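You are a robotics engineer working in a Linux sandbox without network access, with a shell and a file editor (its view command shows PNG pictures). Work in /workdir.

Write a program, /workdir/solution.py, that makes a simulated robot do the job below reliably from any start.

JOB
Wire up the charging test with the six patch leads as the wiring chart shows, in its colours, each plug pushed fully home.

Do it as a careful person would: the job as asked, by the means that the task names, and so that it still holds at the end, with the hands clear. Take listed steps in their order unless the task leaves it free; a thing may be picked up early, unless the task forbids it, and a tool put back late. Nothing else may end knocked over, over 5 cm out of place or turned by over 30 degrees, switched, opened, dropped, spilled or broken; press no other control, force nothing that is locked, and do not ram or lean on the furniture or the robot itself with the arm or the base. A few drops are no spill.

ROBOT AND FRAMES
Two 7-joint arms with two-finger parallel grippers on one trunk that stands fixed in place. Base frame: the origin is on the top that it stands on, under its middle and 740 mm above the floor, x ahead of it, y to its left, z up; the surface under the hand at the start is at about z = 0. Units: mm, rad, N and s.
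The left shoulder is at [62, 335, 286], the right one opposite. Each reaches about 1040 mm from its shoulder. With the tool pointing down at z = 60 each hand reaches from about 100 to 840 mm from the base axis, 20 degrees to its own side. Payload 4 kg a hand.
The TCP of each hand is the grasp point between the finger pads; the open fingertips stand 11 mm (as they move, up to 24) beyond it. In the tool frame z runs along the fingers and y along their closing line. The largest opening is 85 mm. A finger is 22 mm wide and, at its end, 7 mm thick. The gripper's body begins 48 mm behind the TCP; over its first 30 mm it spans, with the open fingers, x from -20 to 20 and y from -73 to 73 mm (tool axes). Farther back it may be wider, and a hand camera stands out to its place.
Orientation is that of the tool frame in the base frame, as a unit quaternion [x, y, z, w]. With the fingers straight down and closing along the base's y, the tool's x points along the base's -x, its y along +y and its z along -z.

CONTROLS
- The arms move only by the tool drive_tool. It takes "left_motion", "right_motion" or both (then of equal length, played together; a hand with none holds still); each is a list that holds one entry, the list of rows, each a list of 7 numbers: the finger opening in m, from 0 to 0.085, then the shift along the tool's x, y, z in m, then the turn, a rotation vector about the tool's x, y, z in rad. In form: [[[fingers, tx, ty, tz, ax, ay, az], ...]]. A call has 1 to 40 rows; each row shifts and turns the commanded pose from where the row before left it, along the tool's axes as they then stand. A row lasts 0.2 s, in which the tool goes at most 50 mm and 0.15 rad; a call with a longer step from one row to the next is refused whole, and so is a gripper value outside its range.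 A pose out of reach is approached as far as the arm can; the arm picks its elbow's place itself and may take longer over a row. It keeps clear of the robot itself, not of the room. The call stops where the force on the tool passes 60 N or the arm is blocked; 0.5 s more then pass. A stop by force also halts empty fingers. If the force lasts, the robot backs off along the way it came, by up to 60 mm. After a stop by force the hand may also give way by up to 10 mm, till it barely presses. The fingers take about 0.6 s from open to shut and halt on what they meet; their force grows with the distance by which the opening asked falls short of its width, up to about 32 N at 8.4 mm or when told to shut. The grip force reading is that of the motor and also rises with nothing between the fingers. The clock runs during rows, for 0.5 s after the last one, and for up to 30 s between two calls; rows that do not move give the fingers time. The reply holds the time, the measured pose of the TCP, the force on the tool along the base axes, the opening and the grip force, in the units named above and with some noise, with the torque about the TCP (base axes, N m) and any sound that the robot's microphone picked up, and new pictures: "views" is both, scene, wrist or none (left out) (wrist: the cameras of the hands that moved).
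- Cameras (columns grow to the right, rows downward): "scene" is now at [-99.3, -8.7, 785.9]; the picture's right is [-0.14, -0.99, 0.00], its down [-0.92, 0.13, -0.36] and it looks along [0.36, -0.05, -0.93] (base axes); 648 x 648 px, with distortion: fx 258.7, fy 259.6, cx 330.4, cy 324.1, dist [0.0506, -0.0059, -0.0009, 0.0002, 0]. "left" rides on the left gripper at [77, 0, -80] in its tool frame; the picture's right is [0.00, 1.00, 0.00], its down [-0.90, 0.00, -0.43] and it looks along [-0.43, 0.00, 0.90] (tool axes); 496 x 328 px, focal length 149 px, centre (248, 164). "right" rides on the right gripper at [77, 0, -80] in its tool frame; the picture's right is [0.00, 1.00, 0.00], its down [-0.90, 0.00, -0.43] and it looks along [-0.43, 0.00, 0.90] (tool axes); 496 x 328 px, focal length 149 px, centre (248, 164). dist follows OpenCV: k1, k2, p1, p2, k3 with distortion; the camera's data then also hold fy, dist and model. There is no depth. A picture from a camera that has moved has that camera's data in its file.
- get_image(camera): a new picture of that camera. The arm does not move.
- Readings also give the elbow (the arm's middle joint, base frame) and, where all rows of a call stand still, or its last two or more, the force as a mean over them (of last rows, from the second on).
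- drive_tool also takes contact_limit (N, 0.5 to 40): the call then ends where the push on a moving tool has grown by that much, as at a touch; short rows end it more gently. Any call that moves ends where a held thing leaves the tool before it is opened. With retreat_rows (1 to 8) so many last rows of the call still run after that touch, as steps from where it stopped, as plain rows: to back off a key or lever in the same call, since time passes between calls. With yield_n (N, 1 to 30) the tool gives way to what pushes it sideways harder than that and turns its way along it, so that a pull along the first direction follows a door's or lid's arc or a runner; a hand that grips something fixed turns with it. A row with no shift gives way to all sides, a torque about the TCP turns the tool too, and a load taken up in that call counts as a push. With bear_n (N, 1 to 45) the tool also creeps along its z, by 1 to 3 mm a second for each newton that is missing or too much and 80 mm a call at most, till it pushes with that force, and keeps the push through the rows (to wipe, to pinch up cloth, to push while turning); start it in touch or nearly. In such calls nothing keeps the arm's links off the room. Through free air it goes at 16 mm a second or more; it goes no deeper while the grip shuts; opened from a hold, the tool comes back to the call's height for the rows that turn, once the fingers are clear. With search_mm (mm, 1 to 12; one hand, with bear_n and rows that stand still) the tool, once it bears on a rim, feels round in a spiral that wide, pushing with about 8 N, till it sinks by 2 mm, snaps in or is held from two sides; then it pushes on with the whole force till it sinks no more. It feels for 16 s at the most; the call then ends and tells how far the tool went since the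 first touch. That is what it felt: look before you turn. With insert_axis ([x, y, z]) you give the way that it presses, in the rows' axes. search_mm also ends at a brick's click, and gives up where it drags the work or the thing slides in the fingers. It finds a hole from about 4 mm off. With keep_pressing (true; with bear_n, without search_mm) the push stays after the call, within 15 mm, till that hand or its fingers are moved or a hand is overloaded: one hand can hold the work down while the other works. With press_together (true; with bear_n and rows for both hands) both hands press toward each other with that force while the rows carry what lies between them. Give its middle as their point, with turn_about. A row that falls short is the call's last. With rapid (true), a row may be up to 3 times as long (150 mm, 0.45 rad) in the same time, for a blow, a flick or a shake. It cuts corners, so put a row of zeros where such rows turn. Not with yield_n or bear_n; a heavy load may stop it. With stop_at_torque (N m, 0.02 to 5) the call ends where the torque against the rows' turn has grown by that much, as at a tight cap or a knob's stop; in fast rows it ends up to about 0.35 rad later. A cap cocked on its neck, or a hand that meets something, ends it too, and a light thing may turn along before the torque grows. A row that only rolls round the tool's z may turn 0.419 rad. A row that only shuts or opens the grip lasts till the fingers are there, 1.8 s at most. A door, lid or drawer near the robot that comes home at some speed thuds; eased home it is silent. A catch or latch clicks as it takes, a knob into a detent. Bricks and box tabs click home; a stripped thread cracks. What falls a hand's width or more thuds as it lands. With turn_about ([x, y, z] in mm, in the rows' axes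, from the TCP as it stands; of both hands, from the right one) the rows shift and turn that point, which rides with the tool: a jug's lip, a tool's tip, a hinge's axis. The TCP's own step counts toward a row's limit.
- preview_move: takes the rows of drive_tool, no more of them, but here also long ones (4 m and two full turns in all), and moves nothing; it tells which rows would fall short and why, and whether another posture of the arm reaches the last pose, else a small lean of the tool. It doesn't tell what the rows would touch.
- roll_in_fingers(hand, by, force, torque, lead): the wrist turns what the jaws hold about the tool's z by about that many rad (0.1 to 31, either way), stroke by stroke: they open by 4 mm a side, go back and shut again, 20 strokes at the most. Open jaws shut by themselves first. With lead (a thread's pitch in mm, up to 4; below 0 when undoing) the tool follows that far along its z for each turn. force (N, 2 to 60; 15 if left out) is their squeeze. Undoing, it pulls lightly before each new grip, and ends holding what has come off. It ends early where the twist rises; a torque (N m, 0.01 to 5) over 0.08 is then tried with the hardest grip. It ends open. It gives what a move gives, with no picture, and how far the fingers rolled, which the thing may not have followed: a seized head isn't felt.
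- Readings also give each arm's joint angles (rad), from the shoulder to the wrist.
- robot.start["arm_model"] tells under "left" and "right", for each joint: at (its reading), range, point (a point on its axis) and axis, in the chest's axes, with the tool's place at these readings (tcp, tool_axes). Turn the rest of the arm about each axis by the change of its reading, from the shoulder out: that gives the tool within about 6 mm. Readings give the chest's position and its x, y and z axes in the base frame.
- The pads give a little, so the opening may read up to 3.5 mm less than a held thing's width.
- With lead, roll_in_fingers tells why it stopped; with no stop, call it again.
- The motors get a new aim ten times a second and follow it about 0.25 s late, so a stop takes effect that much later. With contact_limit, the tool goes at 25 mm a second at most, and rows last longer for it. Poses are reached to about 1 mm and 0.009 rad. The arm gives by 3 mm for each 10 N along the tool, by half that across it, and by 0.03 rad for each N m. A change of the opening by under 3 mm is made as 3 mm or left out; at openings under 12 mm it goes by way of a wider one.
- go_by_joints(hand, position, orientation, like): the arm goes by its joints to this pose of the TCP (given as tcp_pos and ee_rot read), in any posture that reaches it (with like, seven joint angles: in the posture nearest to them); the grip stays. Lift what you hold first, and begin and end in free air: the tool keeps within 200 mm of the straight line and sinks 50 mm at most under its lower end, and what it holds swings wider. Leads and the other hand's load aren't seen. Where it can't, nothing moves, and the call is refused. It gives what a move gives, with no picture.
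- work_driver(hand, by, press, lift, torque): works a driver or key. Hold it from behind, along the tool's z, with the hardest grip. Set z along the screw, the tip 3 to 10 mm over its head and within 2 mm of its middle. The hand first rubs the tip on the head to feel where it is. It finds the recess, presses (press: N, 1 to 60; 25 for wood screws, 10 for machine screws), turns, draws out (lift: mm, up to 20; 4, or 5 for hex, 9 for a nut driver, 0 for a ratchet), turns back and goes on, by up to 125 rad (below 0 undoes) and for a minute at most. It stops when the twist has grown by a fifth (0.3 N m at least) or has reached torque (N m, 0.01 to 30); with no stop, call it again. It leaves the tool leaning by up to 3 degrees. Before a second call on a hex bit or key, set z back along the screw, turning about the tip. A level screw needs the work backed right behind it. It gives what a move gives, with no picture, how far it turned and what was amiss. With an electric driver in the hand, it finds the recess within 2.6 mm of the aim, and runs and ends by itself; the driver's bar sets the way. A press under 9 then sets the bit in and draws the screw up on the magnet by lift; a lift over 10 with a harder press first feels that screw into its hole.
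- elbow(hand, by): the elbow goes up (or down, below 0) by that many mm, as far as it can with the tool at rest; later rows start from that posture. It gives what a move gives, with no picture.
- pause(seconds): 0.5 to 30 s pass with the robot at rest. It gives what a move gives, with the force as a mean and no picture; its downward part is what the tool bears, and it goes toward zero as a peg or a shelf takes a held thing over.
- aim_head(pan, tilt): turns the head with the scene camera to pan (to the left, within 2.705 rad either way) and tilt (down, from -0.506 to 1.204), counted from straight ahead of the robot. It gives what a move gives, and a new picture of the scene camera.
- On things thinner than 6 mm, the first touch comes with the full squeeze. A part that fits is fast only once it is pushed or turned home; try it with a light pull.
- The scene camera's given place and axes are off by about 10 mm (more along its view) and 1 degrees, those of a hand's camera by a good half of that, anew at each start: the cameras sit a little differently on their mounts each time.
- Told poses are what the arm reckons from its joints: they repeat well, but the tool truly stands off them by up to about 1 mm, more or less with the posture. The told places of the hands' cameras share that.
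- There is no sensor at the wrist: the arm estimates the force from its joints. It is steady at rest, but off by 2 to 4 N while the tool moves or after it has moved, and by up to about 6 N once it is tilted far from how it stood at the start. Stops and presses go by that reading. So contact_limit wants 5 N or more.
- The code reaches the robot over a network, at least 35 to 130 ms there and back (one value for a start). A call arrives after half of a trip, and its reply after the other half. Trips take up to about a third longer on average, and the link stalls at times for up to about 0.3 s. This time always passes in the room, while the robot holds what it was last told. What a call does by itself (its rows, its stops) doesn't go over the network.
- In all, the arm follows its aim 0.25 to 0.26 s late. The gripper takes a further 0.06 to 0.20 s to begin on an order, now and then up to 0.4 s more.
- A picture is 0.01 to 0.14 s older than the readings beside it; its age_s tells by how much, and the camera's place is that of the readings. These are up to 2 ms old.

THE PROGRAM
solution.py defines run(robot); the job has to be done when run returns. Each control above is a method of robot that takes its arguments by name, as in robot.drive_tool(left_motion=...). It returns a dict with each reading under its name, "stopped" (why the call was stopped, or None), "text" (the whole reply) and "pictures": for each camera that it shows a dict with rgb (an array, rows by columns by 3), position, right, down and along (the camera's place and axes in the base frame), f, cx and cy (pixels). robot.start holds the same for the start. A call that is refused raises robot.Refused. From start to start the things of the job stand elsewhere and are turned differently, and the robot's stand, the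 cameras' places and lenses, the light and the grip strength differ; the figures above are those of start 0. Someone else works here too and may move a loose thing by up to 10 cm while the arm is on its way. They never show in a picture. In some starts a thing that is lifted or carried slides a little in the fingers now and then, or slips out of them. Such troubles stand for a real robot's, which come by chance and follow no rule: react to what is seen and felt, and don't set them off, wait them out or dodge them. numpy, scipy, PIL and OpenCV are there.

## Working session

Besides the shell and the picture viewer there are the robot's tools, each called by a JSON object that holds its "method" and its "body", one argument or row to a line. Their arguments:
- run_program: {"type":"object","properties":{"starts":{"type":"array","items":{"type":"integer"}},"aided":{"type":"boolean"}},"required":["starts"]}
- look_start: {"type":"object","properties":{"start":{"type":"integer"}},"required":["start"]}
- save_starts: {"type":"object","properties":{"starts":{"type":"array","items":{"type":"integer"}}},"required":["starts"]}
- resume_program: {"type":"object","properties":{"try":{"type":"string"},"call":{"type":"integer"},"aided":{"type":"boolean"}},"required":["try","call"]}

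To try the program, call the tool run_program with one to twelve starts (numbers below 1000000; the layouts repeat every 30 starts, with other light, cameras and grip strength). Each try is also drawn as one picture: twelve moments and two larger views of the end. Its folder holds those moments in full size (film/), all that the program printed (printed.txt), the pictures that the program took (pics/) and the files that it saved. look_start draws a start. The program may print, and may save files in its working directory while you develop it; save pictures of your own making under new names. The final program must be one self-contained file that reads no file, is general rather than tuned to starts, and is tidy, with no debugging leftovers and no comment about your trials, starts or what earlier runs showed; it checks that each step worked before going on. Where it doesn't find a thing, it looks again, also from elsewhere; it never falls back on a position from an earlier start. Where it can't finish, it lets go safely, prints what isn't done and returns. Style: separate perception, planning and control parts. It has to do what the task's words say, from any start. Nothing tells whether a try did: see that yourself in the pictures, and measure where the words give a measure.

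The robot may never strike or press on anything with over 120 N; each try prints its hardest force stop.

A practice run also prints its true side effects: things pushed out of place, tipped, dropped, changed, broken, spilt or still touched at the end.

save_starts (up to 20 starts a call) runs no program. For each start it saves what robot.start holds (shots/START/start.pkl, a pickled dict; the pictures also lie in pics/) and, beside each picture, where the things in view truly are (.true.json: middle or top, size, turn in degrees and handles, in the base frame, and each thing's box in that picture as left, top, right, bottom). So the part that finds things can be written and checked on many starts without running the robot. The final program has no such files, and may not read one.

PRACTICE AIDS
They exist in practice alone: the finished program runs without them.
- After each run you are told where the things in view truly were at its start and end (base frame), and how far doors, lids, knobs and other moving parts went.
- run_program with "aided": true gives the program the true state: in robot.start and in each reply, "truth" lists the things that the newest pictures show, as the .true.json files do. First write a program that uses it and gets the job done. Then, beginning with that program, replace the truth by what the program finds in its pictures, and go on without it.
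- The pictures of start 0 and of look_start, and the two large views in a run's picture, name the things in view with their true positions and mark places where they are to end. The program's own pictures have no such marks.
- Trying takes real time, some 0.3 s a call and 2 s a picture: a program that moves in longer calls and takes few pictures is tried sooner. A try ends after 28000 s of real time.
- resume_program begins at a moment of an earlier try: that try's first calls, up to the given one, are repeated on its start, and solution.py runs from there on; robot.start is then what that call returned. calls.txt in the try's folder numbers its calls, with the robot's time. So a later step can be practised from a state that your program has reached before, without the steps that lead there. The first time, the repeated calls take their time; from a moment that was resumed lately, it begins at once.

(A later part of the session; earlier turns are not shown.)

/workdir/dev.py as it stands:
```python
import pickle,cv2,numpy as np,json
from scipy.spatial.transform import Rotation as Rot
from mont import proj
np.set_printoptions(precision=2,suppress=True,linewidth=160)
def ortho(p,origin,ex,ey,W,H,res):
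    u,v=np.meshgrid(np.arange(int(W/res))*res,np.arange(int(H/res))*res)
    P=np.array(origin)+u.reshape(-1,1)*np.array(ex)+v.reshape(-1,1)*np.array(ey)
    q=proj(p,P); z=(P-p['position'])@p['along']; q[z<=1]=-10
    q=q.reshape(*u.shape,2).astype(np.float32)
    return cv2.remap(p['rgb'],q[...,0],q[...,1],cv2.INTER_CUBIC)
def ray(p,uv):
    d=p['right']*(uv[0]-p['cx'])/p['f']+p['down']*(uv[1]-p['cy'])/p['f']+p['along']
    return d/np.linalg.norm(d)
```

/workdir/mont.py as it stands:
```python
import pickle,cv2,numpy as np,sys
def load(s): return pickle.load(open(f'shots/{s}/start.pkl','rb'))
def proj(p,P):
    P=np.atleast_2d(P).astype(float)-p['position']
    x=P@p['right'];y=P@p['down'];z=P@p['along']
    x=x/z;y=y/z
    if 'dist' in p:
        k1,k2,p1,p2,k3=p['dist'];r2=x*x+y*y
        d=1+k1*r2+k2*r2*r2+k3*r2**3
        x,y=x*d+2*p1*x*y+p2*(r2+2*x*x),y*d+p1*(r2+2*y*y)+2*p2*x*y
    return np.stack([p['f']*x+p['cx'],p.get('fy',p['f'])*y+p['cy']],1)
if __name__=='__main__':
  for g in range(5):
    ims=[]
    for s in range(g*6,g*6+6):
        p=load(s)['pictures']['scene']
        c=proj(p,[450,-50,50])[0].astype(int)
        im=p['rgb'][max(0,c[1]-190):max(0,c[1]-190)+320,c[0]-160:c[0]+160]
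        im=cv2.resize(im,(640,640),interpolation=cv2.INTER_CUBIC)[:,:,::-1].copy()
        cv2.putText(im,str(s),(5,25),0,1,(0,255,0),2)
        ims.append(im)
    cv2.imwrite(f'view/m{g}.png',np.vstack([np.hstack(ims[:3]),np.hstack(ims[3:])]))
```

View /workdir/view/a.png

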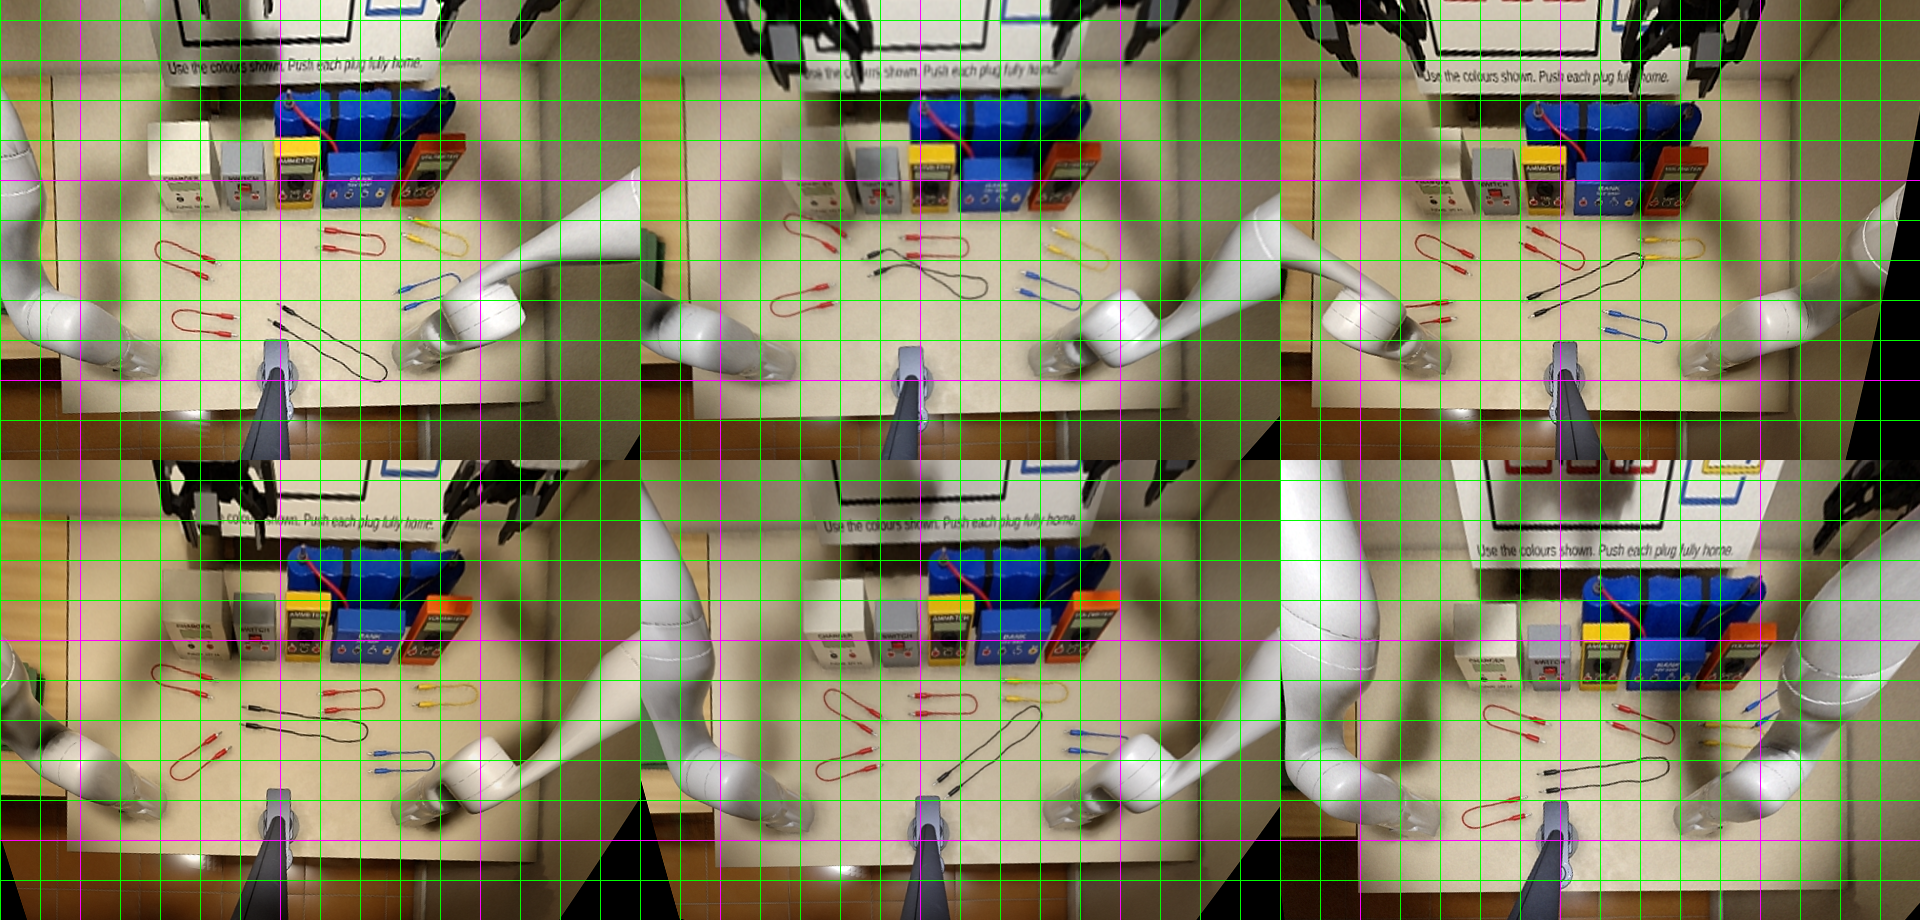

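```bash
cd /workdir; mkdir -p src; cat > src/base.py <<'E'
import numpy as np
import cv2
from scipy.optimize import least_squares
from scipy.spatial.transform import Rotation as Rot

rad = np.radians
UP = np.array([0.0, 0.0, 1.0])
HANDS = ('left', 'right')


def unit(v):
    v = np.asarray(v, float)
    return v / np.linalg.norm(v, axis=-1, keepdims=True)


def wrap(a):
    return (a + np.pi) % (2 * np.pi) - np.pi


def heading(yaw):
    return np.array([np.cos(yaw), np.sin(yaw), 0.0])


def turn(rotvec):
    return cv2.Rodrigues(np.asarray(rotvec, float))[0]


def turn_between(R0, R1):
    return Rot.from_matrix(R0.T @ R1).as_rotvec()


def tool_axes(yaw, tilt, roll=0.0):
    c, s = np.cos(tilt), np.sin(tilt)
    lean = np.array([[-c, 0, s], [0, 1, 0], [-s, 0, -c]])
    return turn([0, 0, yaw]) @ turn([roll, 0, 0]) @ lean


class Arm:
    def __init__(self, model, chest, chest_axes):
        A = np.array(chest_axes, float).T
        self.at = np.array(model['at'])
        self.low, self.high = np.array(model['range']).T
        self.points = np.array(model['point']) @ A.T + chest
        self.axes = unit(model['axis']) @ A.T
        self.tcp = A @ model['tcp'] + chest
        self.tool = A @ np.array(model['tool_axes']).T

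    def fk(self, q):
        R, t = np.eye(3), np.zeros(3)
        pts, axs = [], []
        for p, a, d in zip(self.points, self.axes, q - self.at):
            pts.append(R @ p + t); axs.append(R @ a)
            S = turn(a * d)
            t = t + R @ (p - S @ p)
            R = R @ S
        return R @ self.tcp + t, R @ self.tool, np.array(pts), np.array(axs)
E
cat > t3.py <<'E'
import sys;sys.path.insert(0,'src')
from base import *
from dev import *
from mont import load
L=pickle.load(open('runs/004_start0/log.pkl','rb'))
s=load(0)
for h in HANDS:
    a=Arm(s['arm_model'][h],s['chest position'],s['chest axes'])
    for r in L[:4]+L[-2:]:
        p,R,pts,axs=a.fk(np.array(r[h+'_joint angles']))
        print(p-r[h+'_tcp_pos'],turn_between(R,Rot.from_quat(r[h+'_ee_rot']).as_matrix())*1000,pts[3]-r[h+'_elbow'])
    p,R,pts,axs=a.fk(np.zeros(7));print(p,R,pts,axs,sep='\n')
for i in range(30):
    s=load(i);print(i,s['left_joint angles'],s['right_joint angles'],s['left_tcp_pos'],s['right_tcp_pos'],s['right_elbow'][1])
E
python3 t3.py
```

```text
[ 0.23  0.45 -0.11] [ 0.4  -0.41  1.68] [-0.2   0.31  0.33]
[-0.57  0.42 -0.32] [ 1.48 -2.97 -1.99] [ 0.53 -0.35  0.38]
[-0.84  0.44 -0.2 ] [ 2.14 -1.3  -1.91] [-0.06 -0.09  0.43]
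[-0.35 -0.01 -0.22] [ 1.82  0.35 -1.89] [-0.14 -0.43 -0.57]
[0.16 0.4  0.14] [ 0.78 -0.21 -0.01] [ 0.11  0.57 -0.49]
[ 0.01  0.17 -0.26] [ 1.41  0.11 -0.05] [-0.4   0.41 -0.13]
[  59.83  328.73 1330.38]
[[-1.  0. -0.]
 [-0. -1.  0.]
 [-0.  0.  1.]]
[[  59.9   330.1   157.4 ]
 [  59.88  335.45  285.7 ]
 [  59.85  341.88  496.08]
 [  59.83  335.44  706.51]
 [  59.88  329.05  914.97]
 [  59.83  328.93 1020.88]
 [  59.81  328.76 1188.38]]
[[ 0.  0. -1.]
 [-0.  1.  0.]
 [-0. -0.  1.]
 [-0.  1.  0.]
 [ 0.  0.  1.]
 [-0.  1. -0.]
 [-0.  0.  1.]]
[0.3  0.18 0.  ] [0.55 1.2  0.99] [-0.34  0.09  0.27]
[0.05 0.22 0.13] [-1.23  0.82  1.19] [-0.32  0.5  -0.43]
[0.11 0.09 0.09] [0.66 0.18 1.19] [-0.45 -0.17 -0.92]
[0.15 0.32 0.13] [-1.23  0.82  1.19] [-0.32  0.5  -0.43]
[ 0.01 -0.01 -0.01] [ 0.15 -1.75  1.18] [-0.45 -0.17 -0.92]
[0.01 0.09 0.09] [0.66 0.18 1.19] [-0.45 -0.17 -0.92]
[  59.97 -328.6  1330.34]
[[-1. -0. -0.]
 [ 0. -1.  0.]
 [-0.  0.  1.]]
[[  59.9  -329.9   157.4 ]
 [  59.89 -335.27  285.7 ]
 [  59.94 -341.62  496.08]
 [  59.98 -335.31  706.48]
 [  59.93 -328.86  914.92]
 [  59.97 -328.67 1020.84]
 [  59.98 -328.53 1188.34]]
[[ 0.  0.  1.]
 [ 0.  1.  0.]
 [-0. -0. -1.]
 [ 0.  1. -0.]
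 [ 0. -0. -1.]
 [ 0.  1. -0.]
 [ 0. -0. -1.]]
0 [0.367, 0.653, -0.356, 1.009, 0.215, 1.511, 2.473] [2.037, -0.442, 1.281, 1.59, 0.424, 1.677, 2.405] [541.9, 44.9, 294.9] [374.3, -267.0, 394.9] -481.1
1 [0.318, 0.185, -0.412, 1.436, 0.073, 1.536, 2.414] [-0.89, 0.387, -1.599, 1.534, 0.389, 1.614, 2.449] [363.1, 98.6, 380.0] [385.2, -251.4, 384.4] -457.0
2 [0.26, 0.593, -0.44, 1.018, 0.239, 1.576, 2.512] [2.087, -0.698, 1.361, 1.686, 0.681, 1.614, 2.389] [536.7, 85.2, 330.0] [426.4, -337.8, 320.8] -556.1
3 [0.607, 0.543, -0.202, 0.836, 0.106, 1.77, 2.382] [0.44, 0.25, 1.028, 1.407, -0.215, 1.602, -2.573] [459.9, -5.8, 400.1] [431.9, -454.1, 391.6] -291.1
4 [0.199, 0.614, -0.552, 1.075, 0.307, 1.527, 2.461] [-0.717, 0.445, -1.532, 1.513, 0.445, 1.604, 2.349] [536.9, 86.2, 310.4] [400.9, -225.4, 372.6] -453.7
5 [0.244, 0.426, -0.482, 1.405, 0.197, 1.358, 2.41] [-0.82, 0.564, -1.473, 1.522, 0.562, 1.557, 2.499] [452.4, 84.3, 295.7] [450.5, -305.0, 335.5] -497.9
6 [0.314, 0.599, -0.38, 0.909, 0.213, 1.663, 2.529] [0.307, 0.536, 0.969, 1.349, -0.438, 1.475, -2.508] [538.0, 77.2, 355.9] [528.1, -451.4, 303.2] -271.0
7 [0.817, 0.606, 0.127, 0.819, -0.073, 1.723, 2.419] [0.29, 0.431, 0.916, 1.401, -0.339, 1.473, -2.527] [456.7, -52.4, 368.6] [494.0, -461.3, 323.8] -286.0
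8 [0.674, 0.497, 0.007, 0.908, -0.003, 1.737, 2.473] [1.911, -0.572, 1.119, 1.794, 0.51, 1.614, 2.306] [459.8, 11.4, 397.6] [348.2, -299.9, 349.9] -537.0
9 [2.173, -0.55, 1.281, 1.637, 0.527, 1.662, 2.257] [0.255, 0.112, -0.384, 1.536, 0.042, 1.504, 2.503] [383.5, 254.9, 370.7] [351.8, -132.2, 373.7] -324.0
10 [0.333, 0.618, -0.38, 0.916, 0.218, 1.641, 2.508] [0.674, 0.492, 1.262, 1.463, -0.468, 1.522, -2.567] [539.5, 65.6, 343.7] [492.9, -375.7, 326.3] -210.0
11 [0.377, 0.234, -0.41, 1.403, 0.093, 1.524, 2.36] [2.128, -0.686, 1.443, 1.723, 0.681, 1.532, 2.388] [368.4, 74.0, 372.4] [434.0, -327.7, 298.2] -546.0
12 [0.208, 0.426, -0.525, 1.417, 0.215, 1.354, 2.402] [-0.819, 0.553, -1.424, 1.576, 0.55, 1.491, 2.512] [451.2, 88.6, 295.0] [449.5, -305.8, 315.5] -495.0
13 [0.466, 0.216, -0.274, 1.48, 0.058, 1.45, 2.4] [-0.857, 0.693, -1.583, 1.653, 0.693, 1.517, 2.365] [368.2, 78.9, 350.7] [444.0, -313.4, 291.1] -536.9
14 [0.429, 0.649, -0.269, 0.852, 0.161, 1.655, 2.512] [0.258, 0.536, 0.97, 1.37, -0.438, 1.457, -2.45] [541.4, 39.5, 340.0] [519.1, -476.0, 297.9] -282.0
15 [0.103, 0.332, -0.518, 1.487, 0.166, 1.363, 2.512] [1.944, -0.496, 1.157, 1.621, 0.452, 1.716, 2.377] [439.5, 134.9, 312.2] [359.4, -287.7, 398.0] -507.9
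16 [-0.061, 0.23, -0.541, 1.599, 0.12, 1.347, 2.646] [-0.463, 0.562, -1.159, 1.431, 0.513, 1.477, 2.456] [419.1, 190.5, 317.5] [491.2, -233.5, 309.4] -436.1
17 [0.183, 0.087, -0.431, 1.511, 0.037, 1.55, 2.529] [-0.182, 0.26, -0.714, 1.588, 0.173, 1.358, 2.588] [347.8, 143.2, 389.6] [419.5, -188.1, 318.6] -355.9
18 [0.436, 0.672, -0.288, 0.892, 0.178, 1.599, 2.482] [1.984, -0.49, 1.199, 1.642, 0.457, 1.677, 2.365] [542.7, 27.6, 316.7] [365.1, -279.5, 387.0] -502.9
19 [0.527, 0.456, -0.192, 1.058, 0.084, 1.635, 2.447] [2.079, -0.534, 1.272, 1.738, 0.508, 1.574, 2.292] [458.5, 35.7, 375.8] [373.8, -267.5, 346.1] -508.1
20 [0.565, 0.508, -0.216, 0.897, 0.106, 1.745, 2.405] [1.922, -0.531, 1.122, 1.695, 0.478, 1.681, 2.34] [459.4, 12.8, 399.9] [353.3, -294.2, 379.6] -522.0
21 [0.688, 0.511, 0.002, 0.97, -0.002, 1.663, 2.456] [1.986, -0.564, 1.196, 1.805, 0.522, 1.562, 2.288] [459.5, -0.0, 371.9] [360.3, -286.0, 336.2] -527.1
22 [0.429, 0.656, -0.279, 0.829, 0.169, 1.672, 2.505] [-0.747, 0.562, -1.396, 1.534, 0.553, 1.508, 2.487] [542.0, 37.6, 343.6] [459.1, -290.2, 319.5] -487.0
23 [0.325, 0.396, -0.368, 1.306, 0.14, 1.464, 2.459] [2.053, -0.513, 1.258, 1.698, 0.483, 1.607, 2.321] [452.4, 81.8, 333.0] [372.2, -270.1, 360.8] -504.1
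24 [0.288, 0.642, -0.506, 0.923, 0.295, 1.634, 2.452] [0.456, 0.257, 1.063, 1.384, -0.223, 1.627, -2.562] [539.8, 60.9, 336.8] [431.2, -455.7, 399.0] -289.0
25 [0.354, 0.407, -0.361, 1.206, 0.14, 1.552, 2.45] [1.951, -0.567, 1.164, 1.806, 0.517, 1.58, 2.295] [453.9, 72.0, 359.3] [354.5, -292.6, 340.3] -532.0
26 [0.435, 0.656, -0.244, 0.993, 0.148, 1.506, 2.503] [2.108, -0.531, 1.285, 1.703, 0.508, 1.597, 2.29] [542.2, 34.5, 291.3] [377.6, -262.9, 354.2] -503.1
27 [0.131, 0.351, -0.506, 1.489, 0.171, 1.349, 2.494] [-0.766, 0.562, -1.412, 1.534, 0.555, 1.518, 2.491] [441.0, 127.0, 303.9] [456.8, -294.8, 322.6] -490.0
28 [0.293, 0.173, -0.417, 1.515, 0.07, 1.47, 2.429] [2.105, -0.522, 1.297, 1.717, 0.501, 1.578, 2.299] [361.1, 106.1, 359.8] [377.7, -262.7, 349.2] -501.1
29 [0.714, 0.838, 0.07, 0.586, -0.052, 1.719, 2.468] [0.815, 0.367, 1.557, 1.73, -0.37, 1.417, -2.34] [538.8, -69.8, 303.8] [396.7, -442.6, 316.6] -224.1
```

```bash
cd /workdir; cat > t3.py <<'E'
from dev import *
from mont import load
ims=[]
for i in range(40):
    s=load(i);o=[]
    for h in ('left','right'):
        p=s['pictures'][h];R=Rot.from_quat(s[h+'_ee_rot']).as_matrix()
        o+=[R.T@(p['position']-s[h+'_tcp_pos']),R.T@p['along']*100,p['f'],p['cx'],p['cy'],p['rgb'].shape[:2],'dist' in p]
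    p=s['pictures']['scene']
    if i<12: print(i,*o,p['f'],p['position'])
    if i<20: ims.append(s['pictures']['right']['rgb'])
cv2.imwrite('view/a.png',np.vstack([np.hstack(ims[i:i+4]) for i in range(0,20,4)])[:,:,::-1])
E
python3 t3.py
```

```text
0 [ 76.84  -0.4  -79.95] [-42.95  -0.06  90.32] 149.0 248.0 164.0 (328, 496) False [ 77.2   0.  -80.4] [-42.99  -0.14  90.29] 149.0 248.0 164.0 (328, 496) False 258.7 [-99.3  -8.7 785.9]
1 [ 76.9   -0.15 -79.7 ] [-43.08   0.03  90.25] 149.0 248.0 164.0 (328, 496) False [ 77.2    0.05 -80.5 ] [-43.22   0.09  90.18] 149.0 248.0 164.0 (328, 496) False 244.1 [-82.8  -9.1 799.7]
2 [ 76.7   0.2 -79.8] [-43.04   0.06  90.26] 149.0 248.0 164.0 (328, 496) False [ 77.14  -0.15 -80.65] [-42.95   0.13  90.31] 149.0 248.0 164.0 (328, 496) False 322.9 [-86.5 -12.  796.6]
3 [ 76.9  -0.1 -79.8] [-43.14   0.06  90.22] 149.0 248.0 164.0 (328, 496) False [ 77.34   0.02 -80.46] [-43.18  -0.05  90.2 ] 149.0 248.0 164.0 (328, 496) False 257.1 [-101.7  -23.9  787.1]
4 [ 77.   -0.4 -79.8] [-43.16   0.04  90.21] 149.0 248.0 164.0 (328, 496) False [ 77.24  -0.4  -80.35] [-43.07   0.08  90.26] 149.0 248.0 164.0 (328, 496) False 286.5 [-99.1  -8.2 785.9]
5 [ 77.   -0.1 -79.3] [-43.16   0.1   90.21] 149.0 248.0 164.0 (328, 496) False [ 76.98   0.25 -80.31] [-42.99   0.08  90.28] 149.0 248.0 164.0 (328, 496) False 232.9 [-95.4 -11.  788.9]
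6 [ 76.74  -0.2  -79.75] [-43.02  -0.11  90.28] 149.0 248.0 164.0 (328, 496) False [ 77.14   0.05 -80.45] [-43.13  -0.21  90.22] 149.0 248.0 164.0 (328, 496) False 259.2 [-101.2  -17.6  785.9]
7 [ 76.8   0.2 -80. ] [-42.99  -0.13  90.29] 149.0 248.0 164.0 (328, 496) False [ 77.    0.3 -80.4] [-43.02  -0.04  90.27] 149.0 248.0 164.0 (328, 496) False 330.2 [-90.  -20.7 795.3]
8 [ 77.4  -0.5 -80. ] [-42.98   0.06  90.3 ] 149.0 248.0 164.0 (328, 496) False [ 77.     0.05 -80.4 ] [-43.01   0.13  90.28] 149.0 248.0 164.0 (328, 496) False 250.8 [-91.8 -18.  792.9]
9 [ 76.74  -0.06 -79.85] [-43.     0.07  90.29] 149.0 248.0 164.0 (328, 496) False [ 76.8   0.2 -80.6] [-43.07   0.04  90.25] 149.0 248.0 164.0 (328, 496) False 278.4 [-99.6  10.5 785.9]
10 [ 76.7   0.1 -79.8] [-43.11  -0.02  90.23] 149.0 248.0 164.0 (328, 496) False [ 76.84   0.   -80.35] [-43.07  -0.03  90.26] 149.0 248.0 164.0 (328, 496) False 289.4 [-88.1  -6.7 794.4]
11 [ 76.5   -0.21 -79.8 ] [-43.02   0.2   90.27] 149.0 248.0 164.0 (328, 496) False [ 77.04  -0.15 -80.65] [-42.98   0.1   90.3 ] 149.0 248.0 164.0 (328, 496) False 306.8 [-80.2  -9.6 802.6]
```

View /workdir/view/a.png

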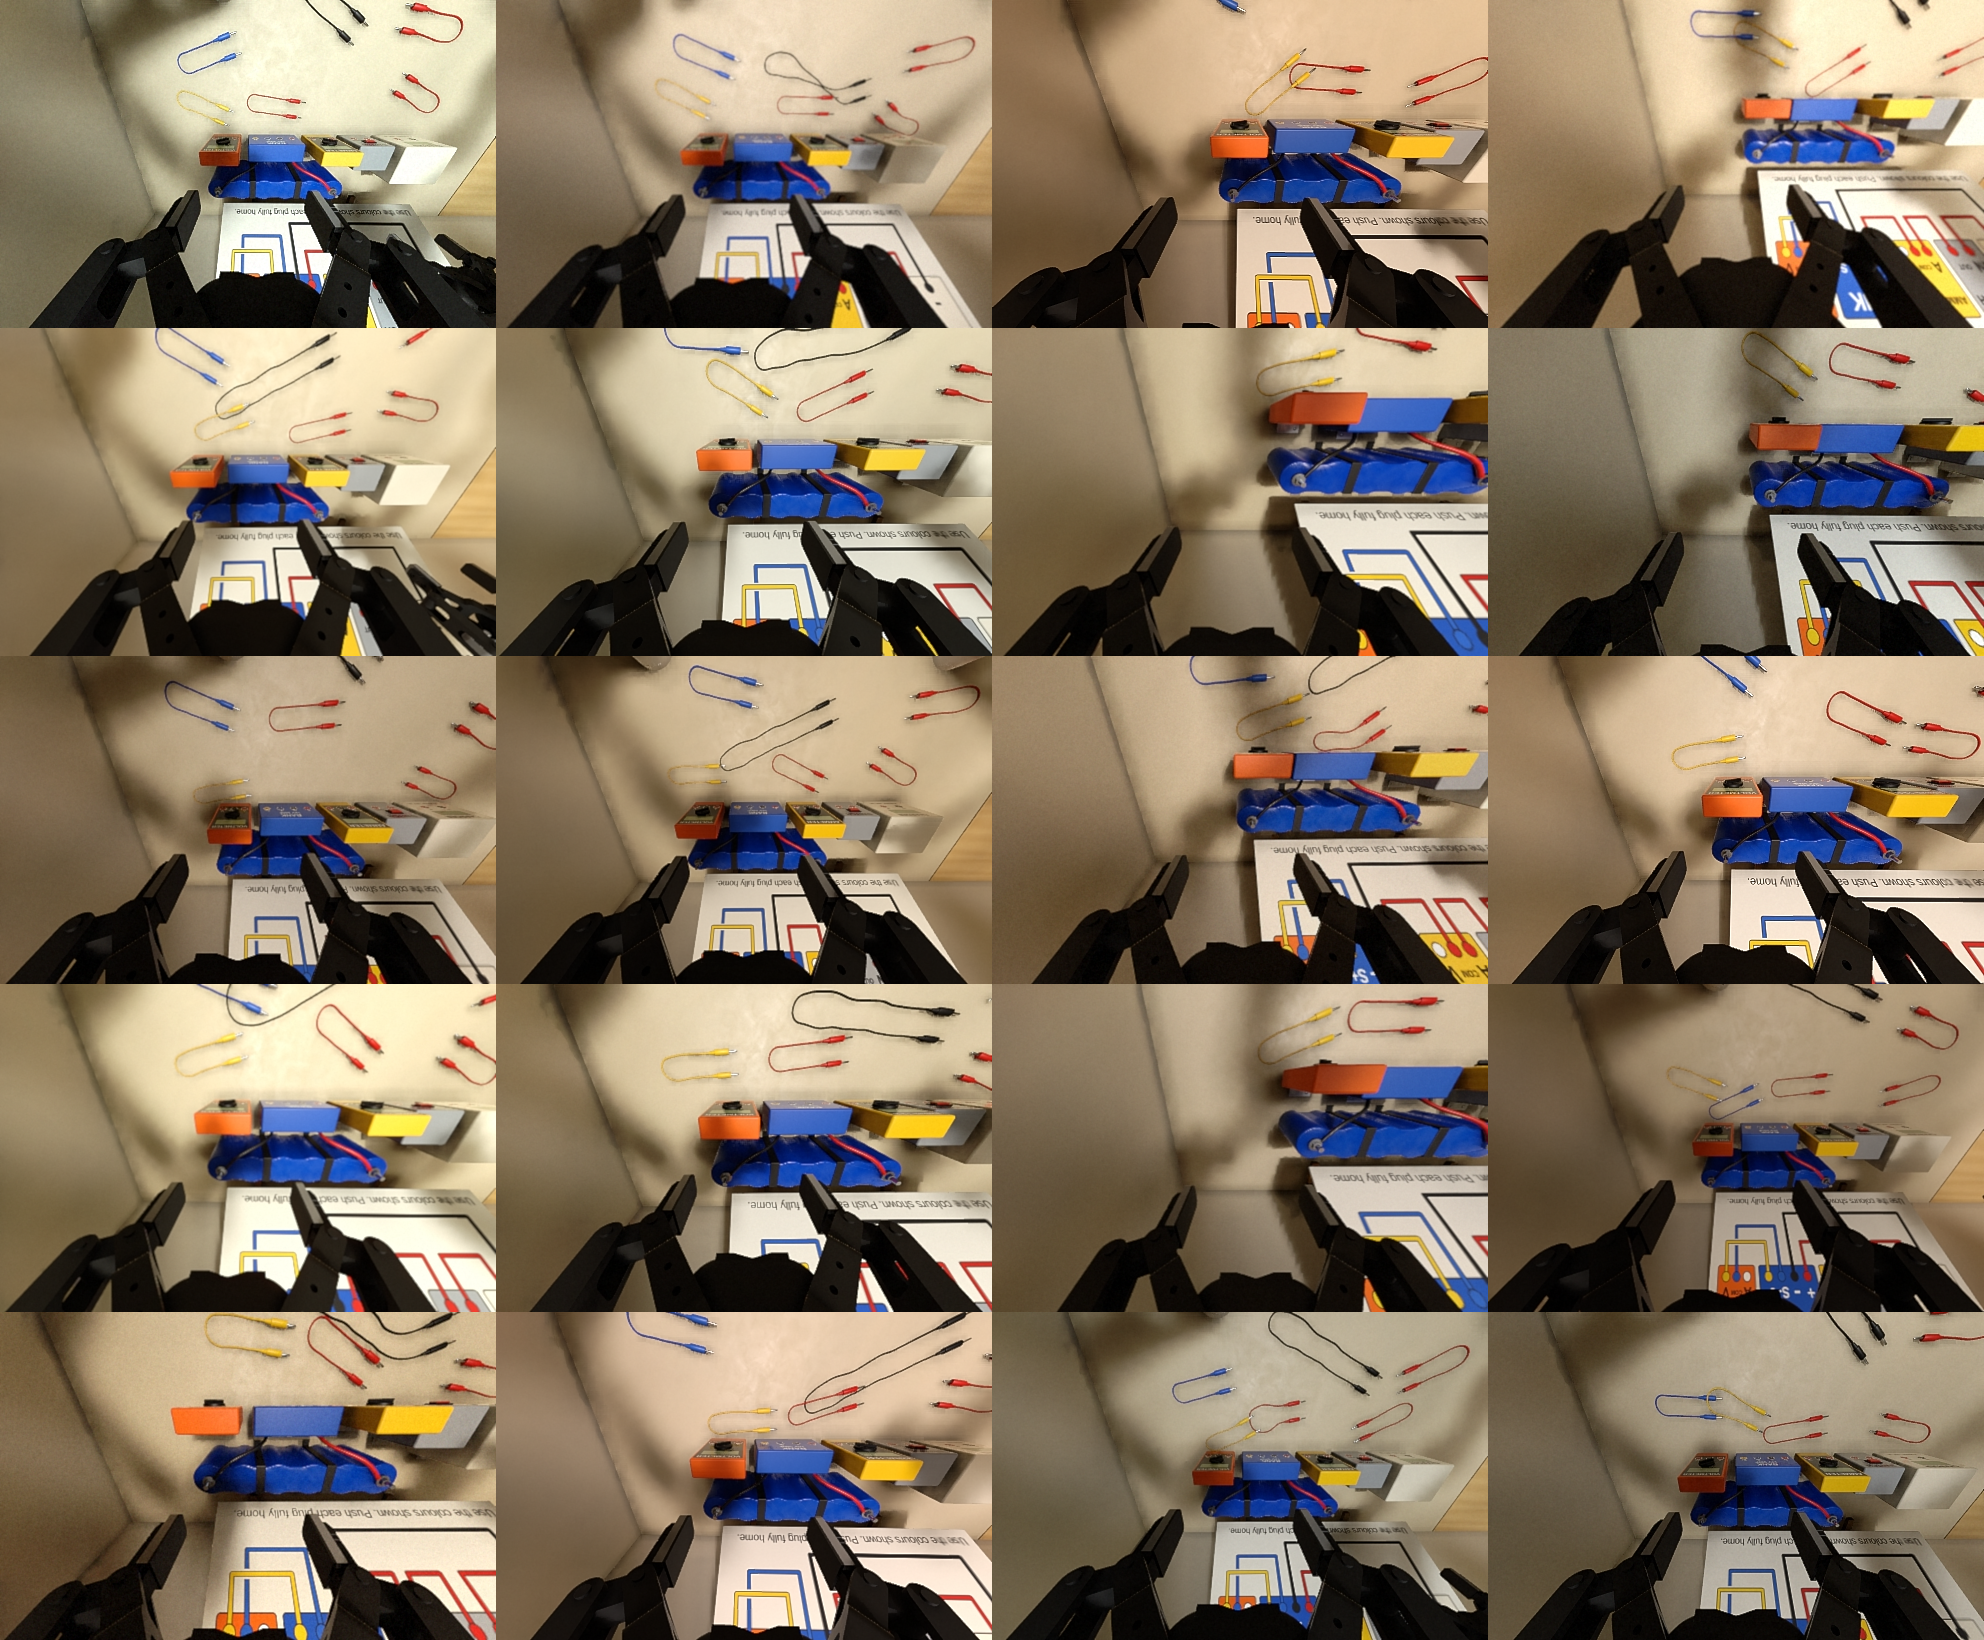

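```bash
cd /workdir; cat > src/cam.py <<'E'


class View:
    """A picture with its camera, corrected by a mount error (shift and turn in the camera's axes)."""

    def __init__(self, picture, mount=np.zeros(6), hand=None):
        self.picture, self.hand = picture, hand
        self.rgb = picture['rgb']
        self.focal = np.array([picture['f'], picture.get('fy', picture['f'])])
        self.centre = np.array([picture['cx'], picture['cy']])
        self.dist = picture.get('dist')
        told = np.stack([picture['right'], picture['down'], picture['along']], 1)
        self.position = picture['position'] + told @ mount[:3]
        self.axes = told @ turn(mount[3:])

    def project(self, points):
        c = (np.asarray(points, float) - self.position) @ self.axes
        xy = c[..., :2] / np.maximum(c[..., 2:], 1e-3)
        if self.dist is not None:
            k1, k2, p1, p2, k3 = self.dist
            x, y = np.clip(xy[..., 0], -2, 2), np.clip(xy[..., 1], -2, 2)
            r2 = x * x + y * y
            gain = 1 + r2 * (k1 + r2 * (k2 + r2 * k3))
            xy = np.stack([x * gain + 2 * p1 * x * y + p2 * (r2 + 2 * x * x),
                           y * gain + p1 * (r2 + 2 * y * y) + 2 * p2 * x * y], -1)
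        return xy * self.focal + self.centre - 0.5

    def sample(self, points, image=None, smooth=cv2.INTER_LINEAR):
        px = np.clip(self.project(points), -10, 5000).astype(np.float32)
        return cv2.remap(self.rgb if image is None else image, px[..., 0], px[..., 1], smooth)


def grid(origin, across, down, columns, rows):
    return origin + np.arange(columns)[None, :, None] * across + np.arange(rows)[:, None, None] * down


SOCKET_U = np.array([0, 44, 134, 174, 238, 267, 296, 356, 392, 428, 464, 524, 553, 582.0])


class Panel:
    def __init__(self, x, y, yaw, height):
        self.values = np.array([x, y, yaw, height])
        self.origin = np.array([x, y, 0.0])
        self.yaw, self.height = yaw, height
        self.inward = heading(yaw)
        self.along = heading(yaw - np.pi / 2)
        self.sockets = self.at(SOCKET_U, 0, height)

    def at(self, u, out, z):
        u, out, z = (np.asarray(v, float)[..., None] for v in (u, out, z))
        return self.origin + u * self.along - out * self.inward + z * UP


def ring_score(image, per_mm):
    n = int(10 * per_mm)
    r = np.hypot(*np.mgrid[-n:n + 1, -n:n + 1]) / per_mm
    g = image.astype(np.float32)
    disc = (r < 10).astype(np.float32)
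    mean = cv2.filter2D(g, -1, disc / disc.sum())
    spread = (cv2.filter2D(g * g, -1, disc / disc.sum()) - mean * mean).sum(2)
    explained = 0
    for inner in range(10):
        ring = ((r >= inner) & (r < inner + 1)).astype(np.float32)
        ring_mean = cv2.filter2D(g, -1, ring / ring.sum())
        explained = explained + ring.sum() / disc.sum() * ((ring_mean - mean) ** 2).sum(2)
    return explained / (spread + 100)


def peak_offset(a, b, c):
    return 0.5 * (a - c) / min(a - 2 * b + c, -1e-9)


def find_sockets(view, panel, slack):
    per_mm, margin = 2, slack + 12
    corner = panel.at(-margin, 0, panel.height + margin)
    points = grid(corner, panel.along / per_mm, -UP / per_mm, int((SOCKET_U[-1] + 2 * margin) * per_mm), int(2 * margin * per_mm))
    score = ring_score(view.sample(points, smooth=cv2.INTER_CUBIC), per_mm)
    peaks = (score == cv2.dilate(score, np.ones((21, 21)))) & (score > 0.68)
    peaks[[0, -1]] = peaks[:, [0, -1]] = False
    found = {}
    for row, col in zip(*np.nonzero(peaks)):
        point = (points[row, col] + panel.along * peak_offset(*score[row, col - 1:col + 2]) / per_mm
                 - UP * peak_offset(*score[row - 1:row + 2, col]) / per_mm)
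        away = np.linalg.norm(panel.sockets - point, axis=1)
        if away.min() < slack:
            found[int(away.argmin())] = view.project(point)
    return found


def adjust(panel, sightings):
    def misfit(x):
        p = Panel(*x[:4])
        mounts = dict(zip(HANDS, x[4:16].reshape(2, 6)))
        out = [(x[4:16].reshape(2, 6) / [5, 5, 7, .01, .01, .01]).ravel()]
        for (hand, picture, found), slip in zip(sightings, x[16:].reshape(-1, 6)):
            view = View(picture, mounts[hand] + slip * [.3, .3, .3, .0007, .0007, .0007])
            out += [((view.project(p.sockets[list(found)]) - list(found.values())) / 0.15).ravel(), slip]
        return np.concatenate(out)
    fit = least_squares(misfit, np.r_[panel.values, np.zeros(12 + 6 * len(sightings))], loss='soft_l1', x_scale='jac')
    return Panel(*fit.x[:4]), dict(zip(HANDS, fit.x[4:16].reshape(2, 6))), fit
E
cat > src/expbot.py <<'E'

import pickle
np.set_printoptions(precision=2,suppress=True,linewidth=160)
class Bot:
    def __init__(s,robot):
        s.r=robot; s.last=robot.start; s.log=[]
        s.grip={h:0.085 if s.last[h+'_gripper_width']>80 else (0.0 if s.last[h+'_gripper_force']>5 else s.last[h+'_gripper_width']/1000) for h in HANDS}
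    def pose(s,h):
        return np.array(s.last[h+'_tcp_pos'],float),Rot.from_quat(s.last[h+'_ee_rot']).as_matrix()
    def rows(s,h,p,R,step=40,astep=0.12,g=None,frm=None):
        p0,R0=frm or s.pose(h)
        if g is not None: s.grip[h]=g
        rv=Rot.from_matrix(R0.T@R).as_rotvec()
        n=int(max(1,np.ceil(np.linalg.norm(p-p0)/step),np.ceil(np.linalg.norm(rv)/astep)))
        out=[];Rc=R0
        for i in range(n):
            d=Rc.T@(p-p0)/n/1000
            out.append([s.grip[h],*map(float,d),*map(float,rv/n)])
            Rc=Rc@Rot.from_rotvec(rv/n).as_matrix()
        return out
    def rep(s,h,r,p=None,R=None):
        s.last=r; s.log.append(r)
        q,Q=s.pose(h)
        print(len(s.log),h,'t',r['time_s'],'at',q,'err',None if p is None else np.round(q-p,1),None if R is None else round(Rot.from_matrix(Q.T@R).magnitude(),4),r['stopped'],'q',np.array(r[h+'_joint angles']),'F',r[h+'_ft_force'],'g',r[h+'_gripper_width'],r[h+'_gripper_force'])
        extra=[l for l in r['text'].split('\n') if not l.startswith(('left','right','time','chest','head','pictures'))]
        if extra: print('    ',extra)
        return r
    def move(s,h,p,R,step=40,astep=0.12,g=None,views='none',hold=0,**k):
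        p=np.array(p,float)
        rows=s.rows(h,p,R,step,astep,g)
        rows+=[[s.grip[h],0,0,0,0,0,0]]*hold
        return s.rep(h,s.r.drive_tool(**{h+'_motion':[rows]},views=views,**k),p,R)
    def still(s,h,n=1,g=None,views='none',**k):
        if g is not None: s.grip[h]=g
        return s.rep(h,s.r.drive_tool(**{h+'_motion':[[[s.grip[h],0,0,0,0,0,0]]*n]},views=views,**k))
    def joints(s,h,p,R,like):
        return s.rep(h,s.r.go_by_joints(hand=h,position=[float(v) for v in p],orientation=Rot.from_matrix(R).as_quat().tolist(),like=list(map(float,like))),p,R)
    def pic(s,c):
        r=s.r.get_image(camera=c); s.log.append(r); s.last=r if 'left_tcp_pos' in r else s.last
        return r['pictures'][c]
    def save(s): pickle.dump(s.log,open('log.pkl','wb'))
def plugs(r,name='plug'):
    return [(t['name'][:3],t['centre'],t.get('tilt')) for t in r.get('truth',[]) if name in t['name']]
E
cat > exp1.py <<'E'
def run(robot):
    b=Bot(robot)
    panel=Panel(420,220,0,46)
    S=[]
    def look(h,u,out,z,yaw,tilt,roll=0):
        r=b.move(h,panel.at(u,out,z),tool_axes(rad(yaw),rad(tilt),rad(roll)),views='wrist',hold=1)
        S.append((h,r['pictures'][h],find_sockets(View(r['pictures'][h]),panel,14)))
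        print(list(S[-1][2]))
    b.move('left',[380,250,350],tool_axes(0,0))
    print(robot.preview_move(right_motion=[b.rows('right',np.array([300,-335,30.]),tool_axes(0,rad(25)),step=100)])['text'])
    b.joints('right',[330,-100,250],tool_axes(0,rad(25)),[1.0,.6,-.3,2.0,1.3,.8,.7])
    b.move('left',[380,400,350],tool_axes(rad(-20),0))
    look('right',250,70,100,0,30)
    look('right',250,60,90,-35,30)
    look('right',150,60,90,35,30)
    look('right',100,50,130,0,10)
    look('right',150,70,100,0,35,20)
    look('right',200,60,140,0,45,-15)
    b.move('right',[330,-100,250],tool_axes(0,rad(25)))
    b.move('right',[380,-330,380],tool_axes(0,0))
    b.move('left',[380,250,350],tool_axes(0,0))
    b.joints('left',[330,-50,250],tool_axes(0,rad(25)),[1.0,.6,-.3,2.0,1.3,.8,.7])
    look('left',330,70,100,0,30)
    look('left',330,60,90,35,30)
    look('left',430,60,90,-35,30)
    look('left',480,50,130,0,10)
    look('left',430,70,100,0,35,-20)
    look('left',380,60,140,0,45,15)
    panel,mounts,fit=adjust(panel,S)
    print(panel.values,mounts,np.std(fit.fun))
    print(np.sqrt(np.diag(np.linalg.inv(fit.jac.T@fit.jac)))[:16])
    b.save()
    pickle.dump((panel.values,mounts,S),open('cal.pkl','wb'))
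E
cat src/base.py src/cam.py src/expbot.py exp1.py > solution.py
```

```text
(no output)
```

{"method": "run_program", "body": {
  "starts": [0],
  "aided": true
}}

```text
start 0: the program ran to its end; ended at 56 s after 20 calls; force stops 0; side effects: none; picture: runs/005_start0/film.png
truly, at the start (base frame, mm): red patch lead middle [150.0, 208.0, 3.0]; red banana plug middle [113.0, 125.0, 6.0], turned 8.0 degrees; red banana plug middle [157.0, 117.0, 6.0], turned 156.0 degrees; red patch lead middle [314.0, 248.0, 3.0]; red banana plug middle [258.0, 177.0, 6.0], turned -7.0 degrees; red banana plug middle [298.0, 159.0, 6.0], turned 141.0 degrees; red patch lead middle [329.0, -221.0, 3.0]; red banana plug middle [319.0, -130.0, 6.0], turned 33.0 degrees; red banana plug middle [362.0, -136.0, 6.0], turned 142.0 degrees; black patch lead middle [64.0, -157.0, 2.0]; black banana plug middle [133.0, -4.0, 6.0], turned -25.0 degrees; black banana plug middle [170.0, -27.0, 6.0], turned -26.0 degrees; yellow patch lead middle [326.0, -430.0, 3.0]; yellow banana plug middle [339.0, -340.0, 6.0], turned 134.0 degrees; yellow banana plug middle [380.0, -357.0, 6.0], turned 12.0 degrees; blue patch lead middle [217.0, -407.0, 3.0]
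truly, at the end (base frame, mm): red patch lead middle [150.0, 208.0, 3.0]; red banana plug middle [113.0, 125.0, 6.0], turned 8.0 degrees; red banana plug middle [157.0, 117.0, 6.0], turned 156.0 degrees; red patch lead middle [314.0, 248.0, 3.0]; red banana plug middle [258.0, 177.0, 6.0], turned -7.0 degrees; red banana plug middle [298.0, 159.0, 6.0], turned 141.0 degrees; red patch lead middle [329.0, -221.0, 3.0]; red banana plug middle [319.0, -130.0, 6.0], turned 33.0 degrees; red banana plug middle [362.0, -136.0, 6.0], turned 142.0 degrees; black patch lead middle [64.0, -157.0, 2.0]; black banana plug middle [133.0, -4.0, 6.0], turned -25.0 degrees; black banana plug middle [170.0, -27.0, 6.0], turned -26.0 degrees; yellow patch lead middle [326.0, -430.0, 3.0]; yellow banana plug middle [339.0, -340.0, 6.0], turned 134.0 degrees; yellow banana plug middle [380.0, -357.0, 6.0], turned 12.0 degrees; blue patch lead middle [217.0, -407.0, 3.0]
 0.49  1.13] F [-0.7, 2.1, -0.7] g 85.2 0.0
[1, 2, 3, 4, 5]
7 right t 23.0 at [369.7 121.1 130. ] err [-0.3  1.1  0. ] 0.0023 None q [ 0.64  0.8  -0.74  1.49  0.78  1.07  1.54] F [-0.5, -0.2, -0.4] g 85.2 0.1
[0, 1, 2, 3, 4, 5, 6, 7, 8]
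8 right t 25.8 at [349.5  69.7  99. ] err [-0.5 -0.3 -1. ] 0.0057 None q [ 0.97  0.63 -0.35  2.22  1.91  0.7   0.02] F [0.2, 2.3, -0.4] g 85.2 0.0
[0, 1, 2, 3, 5, 6, 7]
9 right t 28.1 at [360.7  19.9 140.8] err [ 0.7 -0.1  0.8] 0.0064 None q [ 1.2   0.66 -0.24  1.95  1.18  1.09  0.97] F [1.2, 2.1, -0.9] g 85.2 0.1
[0, 1, 2, 3, 4, 5, 6, 7, 8, 9, 10, 11, 12, 13]
10 right t 30.1 at [330.1 -99.6 250.2] err [0.1 0.4 0.2] 0.0068 None q [ 0.68  0.03 -0.35  2.14  0.54  0.81  1.77] F [0.7, 2.8, -1.4] g 85.2 0.0
11 right t 34.0 at [ 380.4 -329.2  380.9] err [0.4 0.8 0.9] 0.0028 None q [ 1.49 -0.09  1.41  1.64  0.09  1.52  3.05] F [0.8, 1.9, -1.1] g 85.2 0.1
12 left t 36.1 at [379.1 251.1 349.1] err [-0.9  1.1 -0.9] 0.006 None q [-0.91  0.31 -1.49  1.65  0.31  1.48  2.54] F [0.7, 0.0, 0.8] g 85.2 0.1
13 left t 41.4 at [330.2 -50.  250.9] err [0.2 0.  0.9] 0.0051 None q [ 0.56  0.48 -0.96  1.75  0.9   1.21  1.31] F [-1.8, -0.8, 1.3] g 85.2 0.1
14 left t 43.2 at [ 348.4 -109.6   98.6] err [-1.6  0.4 -1.4] 0.0082 None q [ 0.83  0.81 -0.7   1.77  1.26  1.07  0.93] F [0.1, 0.6, 1.0] g 85.2 0.1
[4, 5, 6, 7, 8, 9, 10, 11, 12, 13]
15 left t 45.4 at [ 361.  -110.5   90.7] err [ 1.  -0.5  0.7] 0.004 None q [ 0.94  0.95 -0.6   1.4   0.99  1.35  0.7 ] F [-0.2, 0.1, 1.0] g 85.2 0.1
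[4, 5, 6, 7, 8, 9, 10]
16 left t 48.7 at [ 359.8 -209.2   90.5] err [-0.2  0.8  0.5] 0.0106 None q [ 0.75  0.89 -0.76  1.7   1.48  0.83  1.44] F [0.0, 1.2, 1.4] g 85.2 0.0
[6, 7, 8, 9, 10, 11, 12]
17 left t 50.9 at [ 369.8 -256.8  127.1] err [-0.2  3.2 -2.9] 0.0422 None q [ 0.86  1.07 -0.84  0.96  0.92  1.34  1.61] F [0.9, -0.5, 0.6] g 85.2 0.0
[8, 9, 10, 11, 12, 13]
18 left t 53.2 at [ 350.  -210.5  100.3] err [ 0.  -0.5  0.3] 0.0054 None q [ 1.18  0.77 -0.23  1.77  1.47  0.67  0.47] F [-1.4, -0.1, 1.5] g 85.2 0.1
[8, 9, 10, 11, 12, 13]
19 left t 55.5 at [ 359.4 -160.3  139.8] err [-0.6 -0.3 -0.2] 0.0052 None q [ 1.26  0.89 -0.3   1.43  1.1   1.31  1.21] F [-1.3, -1.6, 0.4] g 85.2 0.0
[3, 4, 5, 6, 7, 8, 9, 10, 11, 12, 13]
[417.33 215.05   0.    49.84] {'left': array([ 2.91, -4.31, -3.34, -0.01,  0.  , -0.01]), 'right': array([-4.32,  1.53, -4.37, -0.  ,  0.  , -0.01])} 0.2510433397589872
[0.43 0.29 0.   0.41 0.32 0.43 0.37 0.   0.   0.   0.31 0.44 0.35 0.   0.   0.  ]
```

```bash
cd /workdir; head -14 runs/005_start0/printed.txt; cat > t4.py <<'E'
exec(open('src/base.py').read()+open('src/cam.py').read())
import pickle
np.set_printoptions(precision=3,suppress=True,linewidth=160)
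v,mounts,S=pickle.load(open('runs/005_start0/cal.pkl','rb'))
panel=Panel(*v);print(v,mounts)
ims=[]
for h,p,f in S:
    V=View(p,mounts[h]);print(h,(V.project(panel.sockets[list(f)])-list(f.values())).mean(0),(V.project(panel.sockets[list(f)])-list(f.values())).std(0))
for i in (5,11):
    h,p,f=S[i];V=View(p,mounts[h])
    im=V.sample(grid(panel.at(-60,0,190),panel.along/2.5,-UP/2.5,1750,500),smooth=cv2.INTER_CUBIC)
    for u in range(-50,650,50): cv2.line(im,(int((u+60)*2.5),0),(int((u+60)*2.5),500),(0,255,0),1);cv2.putText(im,str(u),(int((u+60)*2.5),495),0,.5,(0,255,0))
    for z in range(0,190,20): cv2.line(im,(0,int((190-z)*2.5)),(1750,int((190-z)*2.5)),(0,255,0),1);cv2.putText(im,str(z),(0,int((190-z)*2.5)),0,.5,(0,255,0))
    ims.append(im)
h,p,f=S[3];V=View(p,mounts[h])
from mont import load
s=load(0);V=View(s['pictures']['right'],mounts['right'])
ims.append(V.sample(grid(panel.at(-60,0,190),panel.along/2.5,-UP/2.5,1750,500),smooth=cv2.INTER_CUBIC))
cv2.imwrite('view/a.png',np.vstack(ims)[:,:,::-1])
E
python3 t4.py
```

```text
1 left t 2.1 at [379.5 250.  350.6] err [-0.5  0.   0.6] 0.0035 None q [-0.09  0.05 -0.35  1.67  0.02  1.42  2.88] F [1.2, -0.6, 0.6] g 85.2 0.0
right hand would fall short: row 3, 4 (row 3: joint 4 at its end (1 is at the shoulder); short by 42.0 mm and 0.052 rad; no clear posture reaches the last pose from here; it does with the tool turned by [-0.332, 0.367, -0.157] rad about the base axes)
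2 right t 8.8 at [330.  -99.7 249.5] err [ 0.   0.3 -0.5] 0.0055 None q [ 0.16  0.07 -0.91  2.12  0.61  0.85  1.7 ] F [1.5, -0.2, 0.3] g 85.2 0.1
3 left t 13.2 at [380.5 399.5 349.7] err [ 0.5 -0.5 -0.3] 0.0047 None q [-1.33  0.54 -1.74  1.65  0.53  1.59  3.06] F [-0.1, 0.0, -0.7] g 85.2 0.0
4 right t 15.1 at [348.3 -29.8 100.5] err [-1.7  0.2  0.5] 0.0092 None q [ 0.79  0.55 -0.47  2.22  1.37  0.73  0.76] F [-0.3, 0.0, 0.3] g 85.2 0.0
[0, 1, 2, 4, 5, 6, 7, 8, 9, 10, 11, 12]
5 right t 17.3 at [360.7 -30.4  89.7] err [ 0.7 -0.4 -0.3] 0.0061 None q [ 0.86  0.7  -0.42  1.9   0.96  1.02  0.6 ] F [0.9, 0.3, -0.8] g 85.2 0.0
[2, 3, 4, 5, 6, 7]
6 right t 20.6 at [360.   69.7  90.5] err [ 0.  -0.3  0.5] 0.0065 None q [ 0.7   0.62 -0.49  2.13  1.7   0.49  1.13] F [-0.7, 2.1, -0.7] g 85.2 0.0
[1, 2, 3, 4, 5]
7 right t 23.0 at [369.7 121.1 130. ] err [-0.3  1.1  0. ] 0.0023 None q [ 0.64  0.8  -0.74  1.49  0.78  1.07  1.54] F [-0.5, -0.2, -0.4] g 85.2 0.1
[0, 1, 2, 3, 4, 5, 6, 7, 8]
8 right t 25.8 at [349.5  69.7  99. ] err [-0.5 -0.3 -1. ] 0.0057 None q [ 0.97  0.63 -0.35  2.22  1.91  0.7   0.02] F [0.2, 2.3, -0.4] g 85.2 0.0
[0, 1, 2, 3, 5, 6, 7]
[417.333 215.051   0.002  49.841] {'left': array([ 2.907, -4.313, -3.337, -0.008,  0.004, -0.014]), 'right': array([-4.316,  1.527, -4.368, -0.   ,  0.003, -0.005])}
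right [ 0.105 -0.123] [0.135 0.04 ]
right [ 0.13  -0.233] [0.03  0.016]
right [-0.24   0.217] [0.091 0.016]
right [0.017 0.133] [0.033 0.093]
right [-0.055 -0.007] [0.097 0.024]
right [-0.032  0.066] [0.032 0.031]
left [0.027 0.104] [0.09  0.046]
left [-0.068  0.174] [0.095 0.016]
left [-0.251 -0.023] [0.145 0.036]
left [ 0.073 -0.214] [0.027 0.02 ]
left [ 0.091 -0.022] [0.027 0.016]
left [-0.06   0.013] [0.028 0.036]
```

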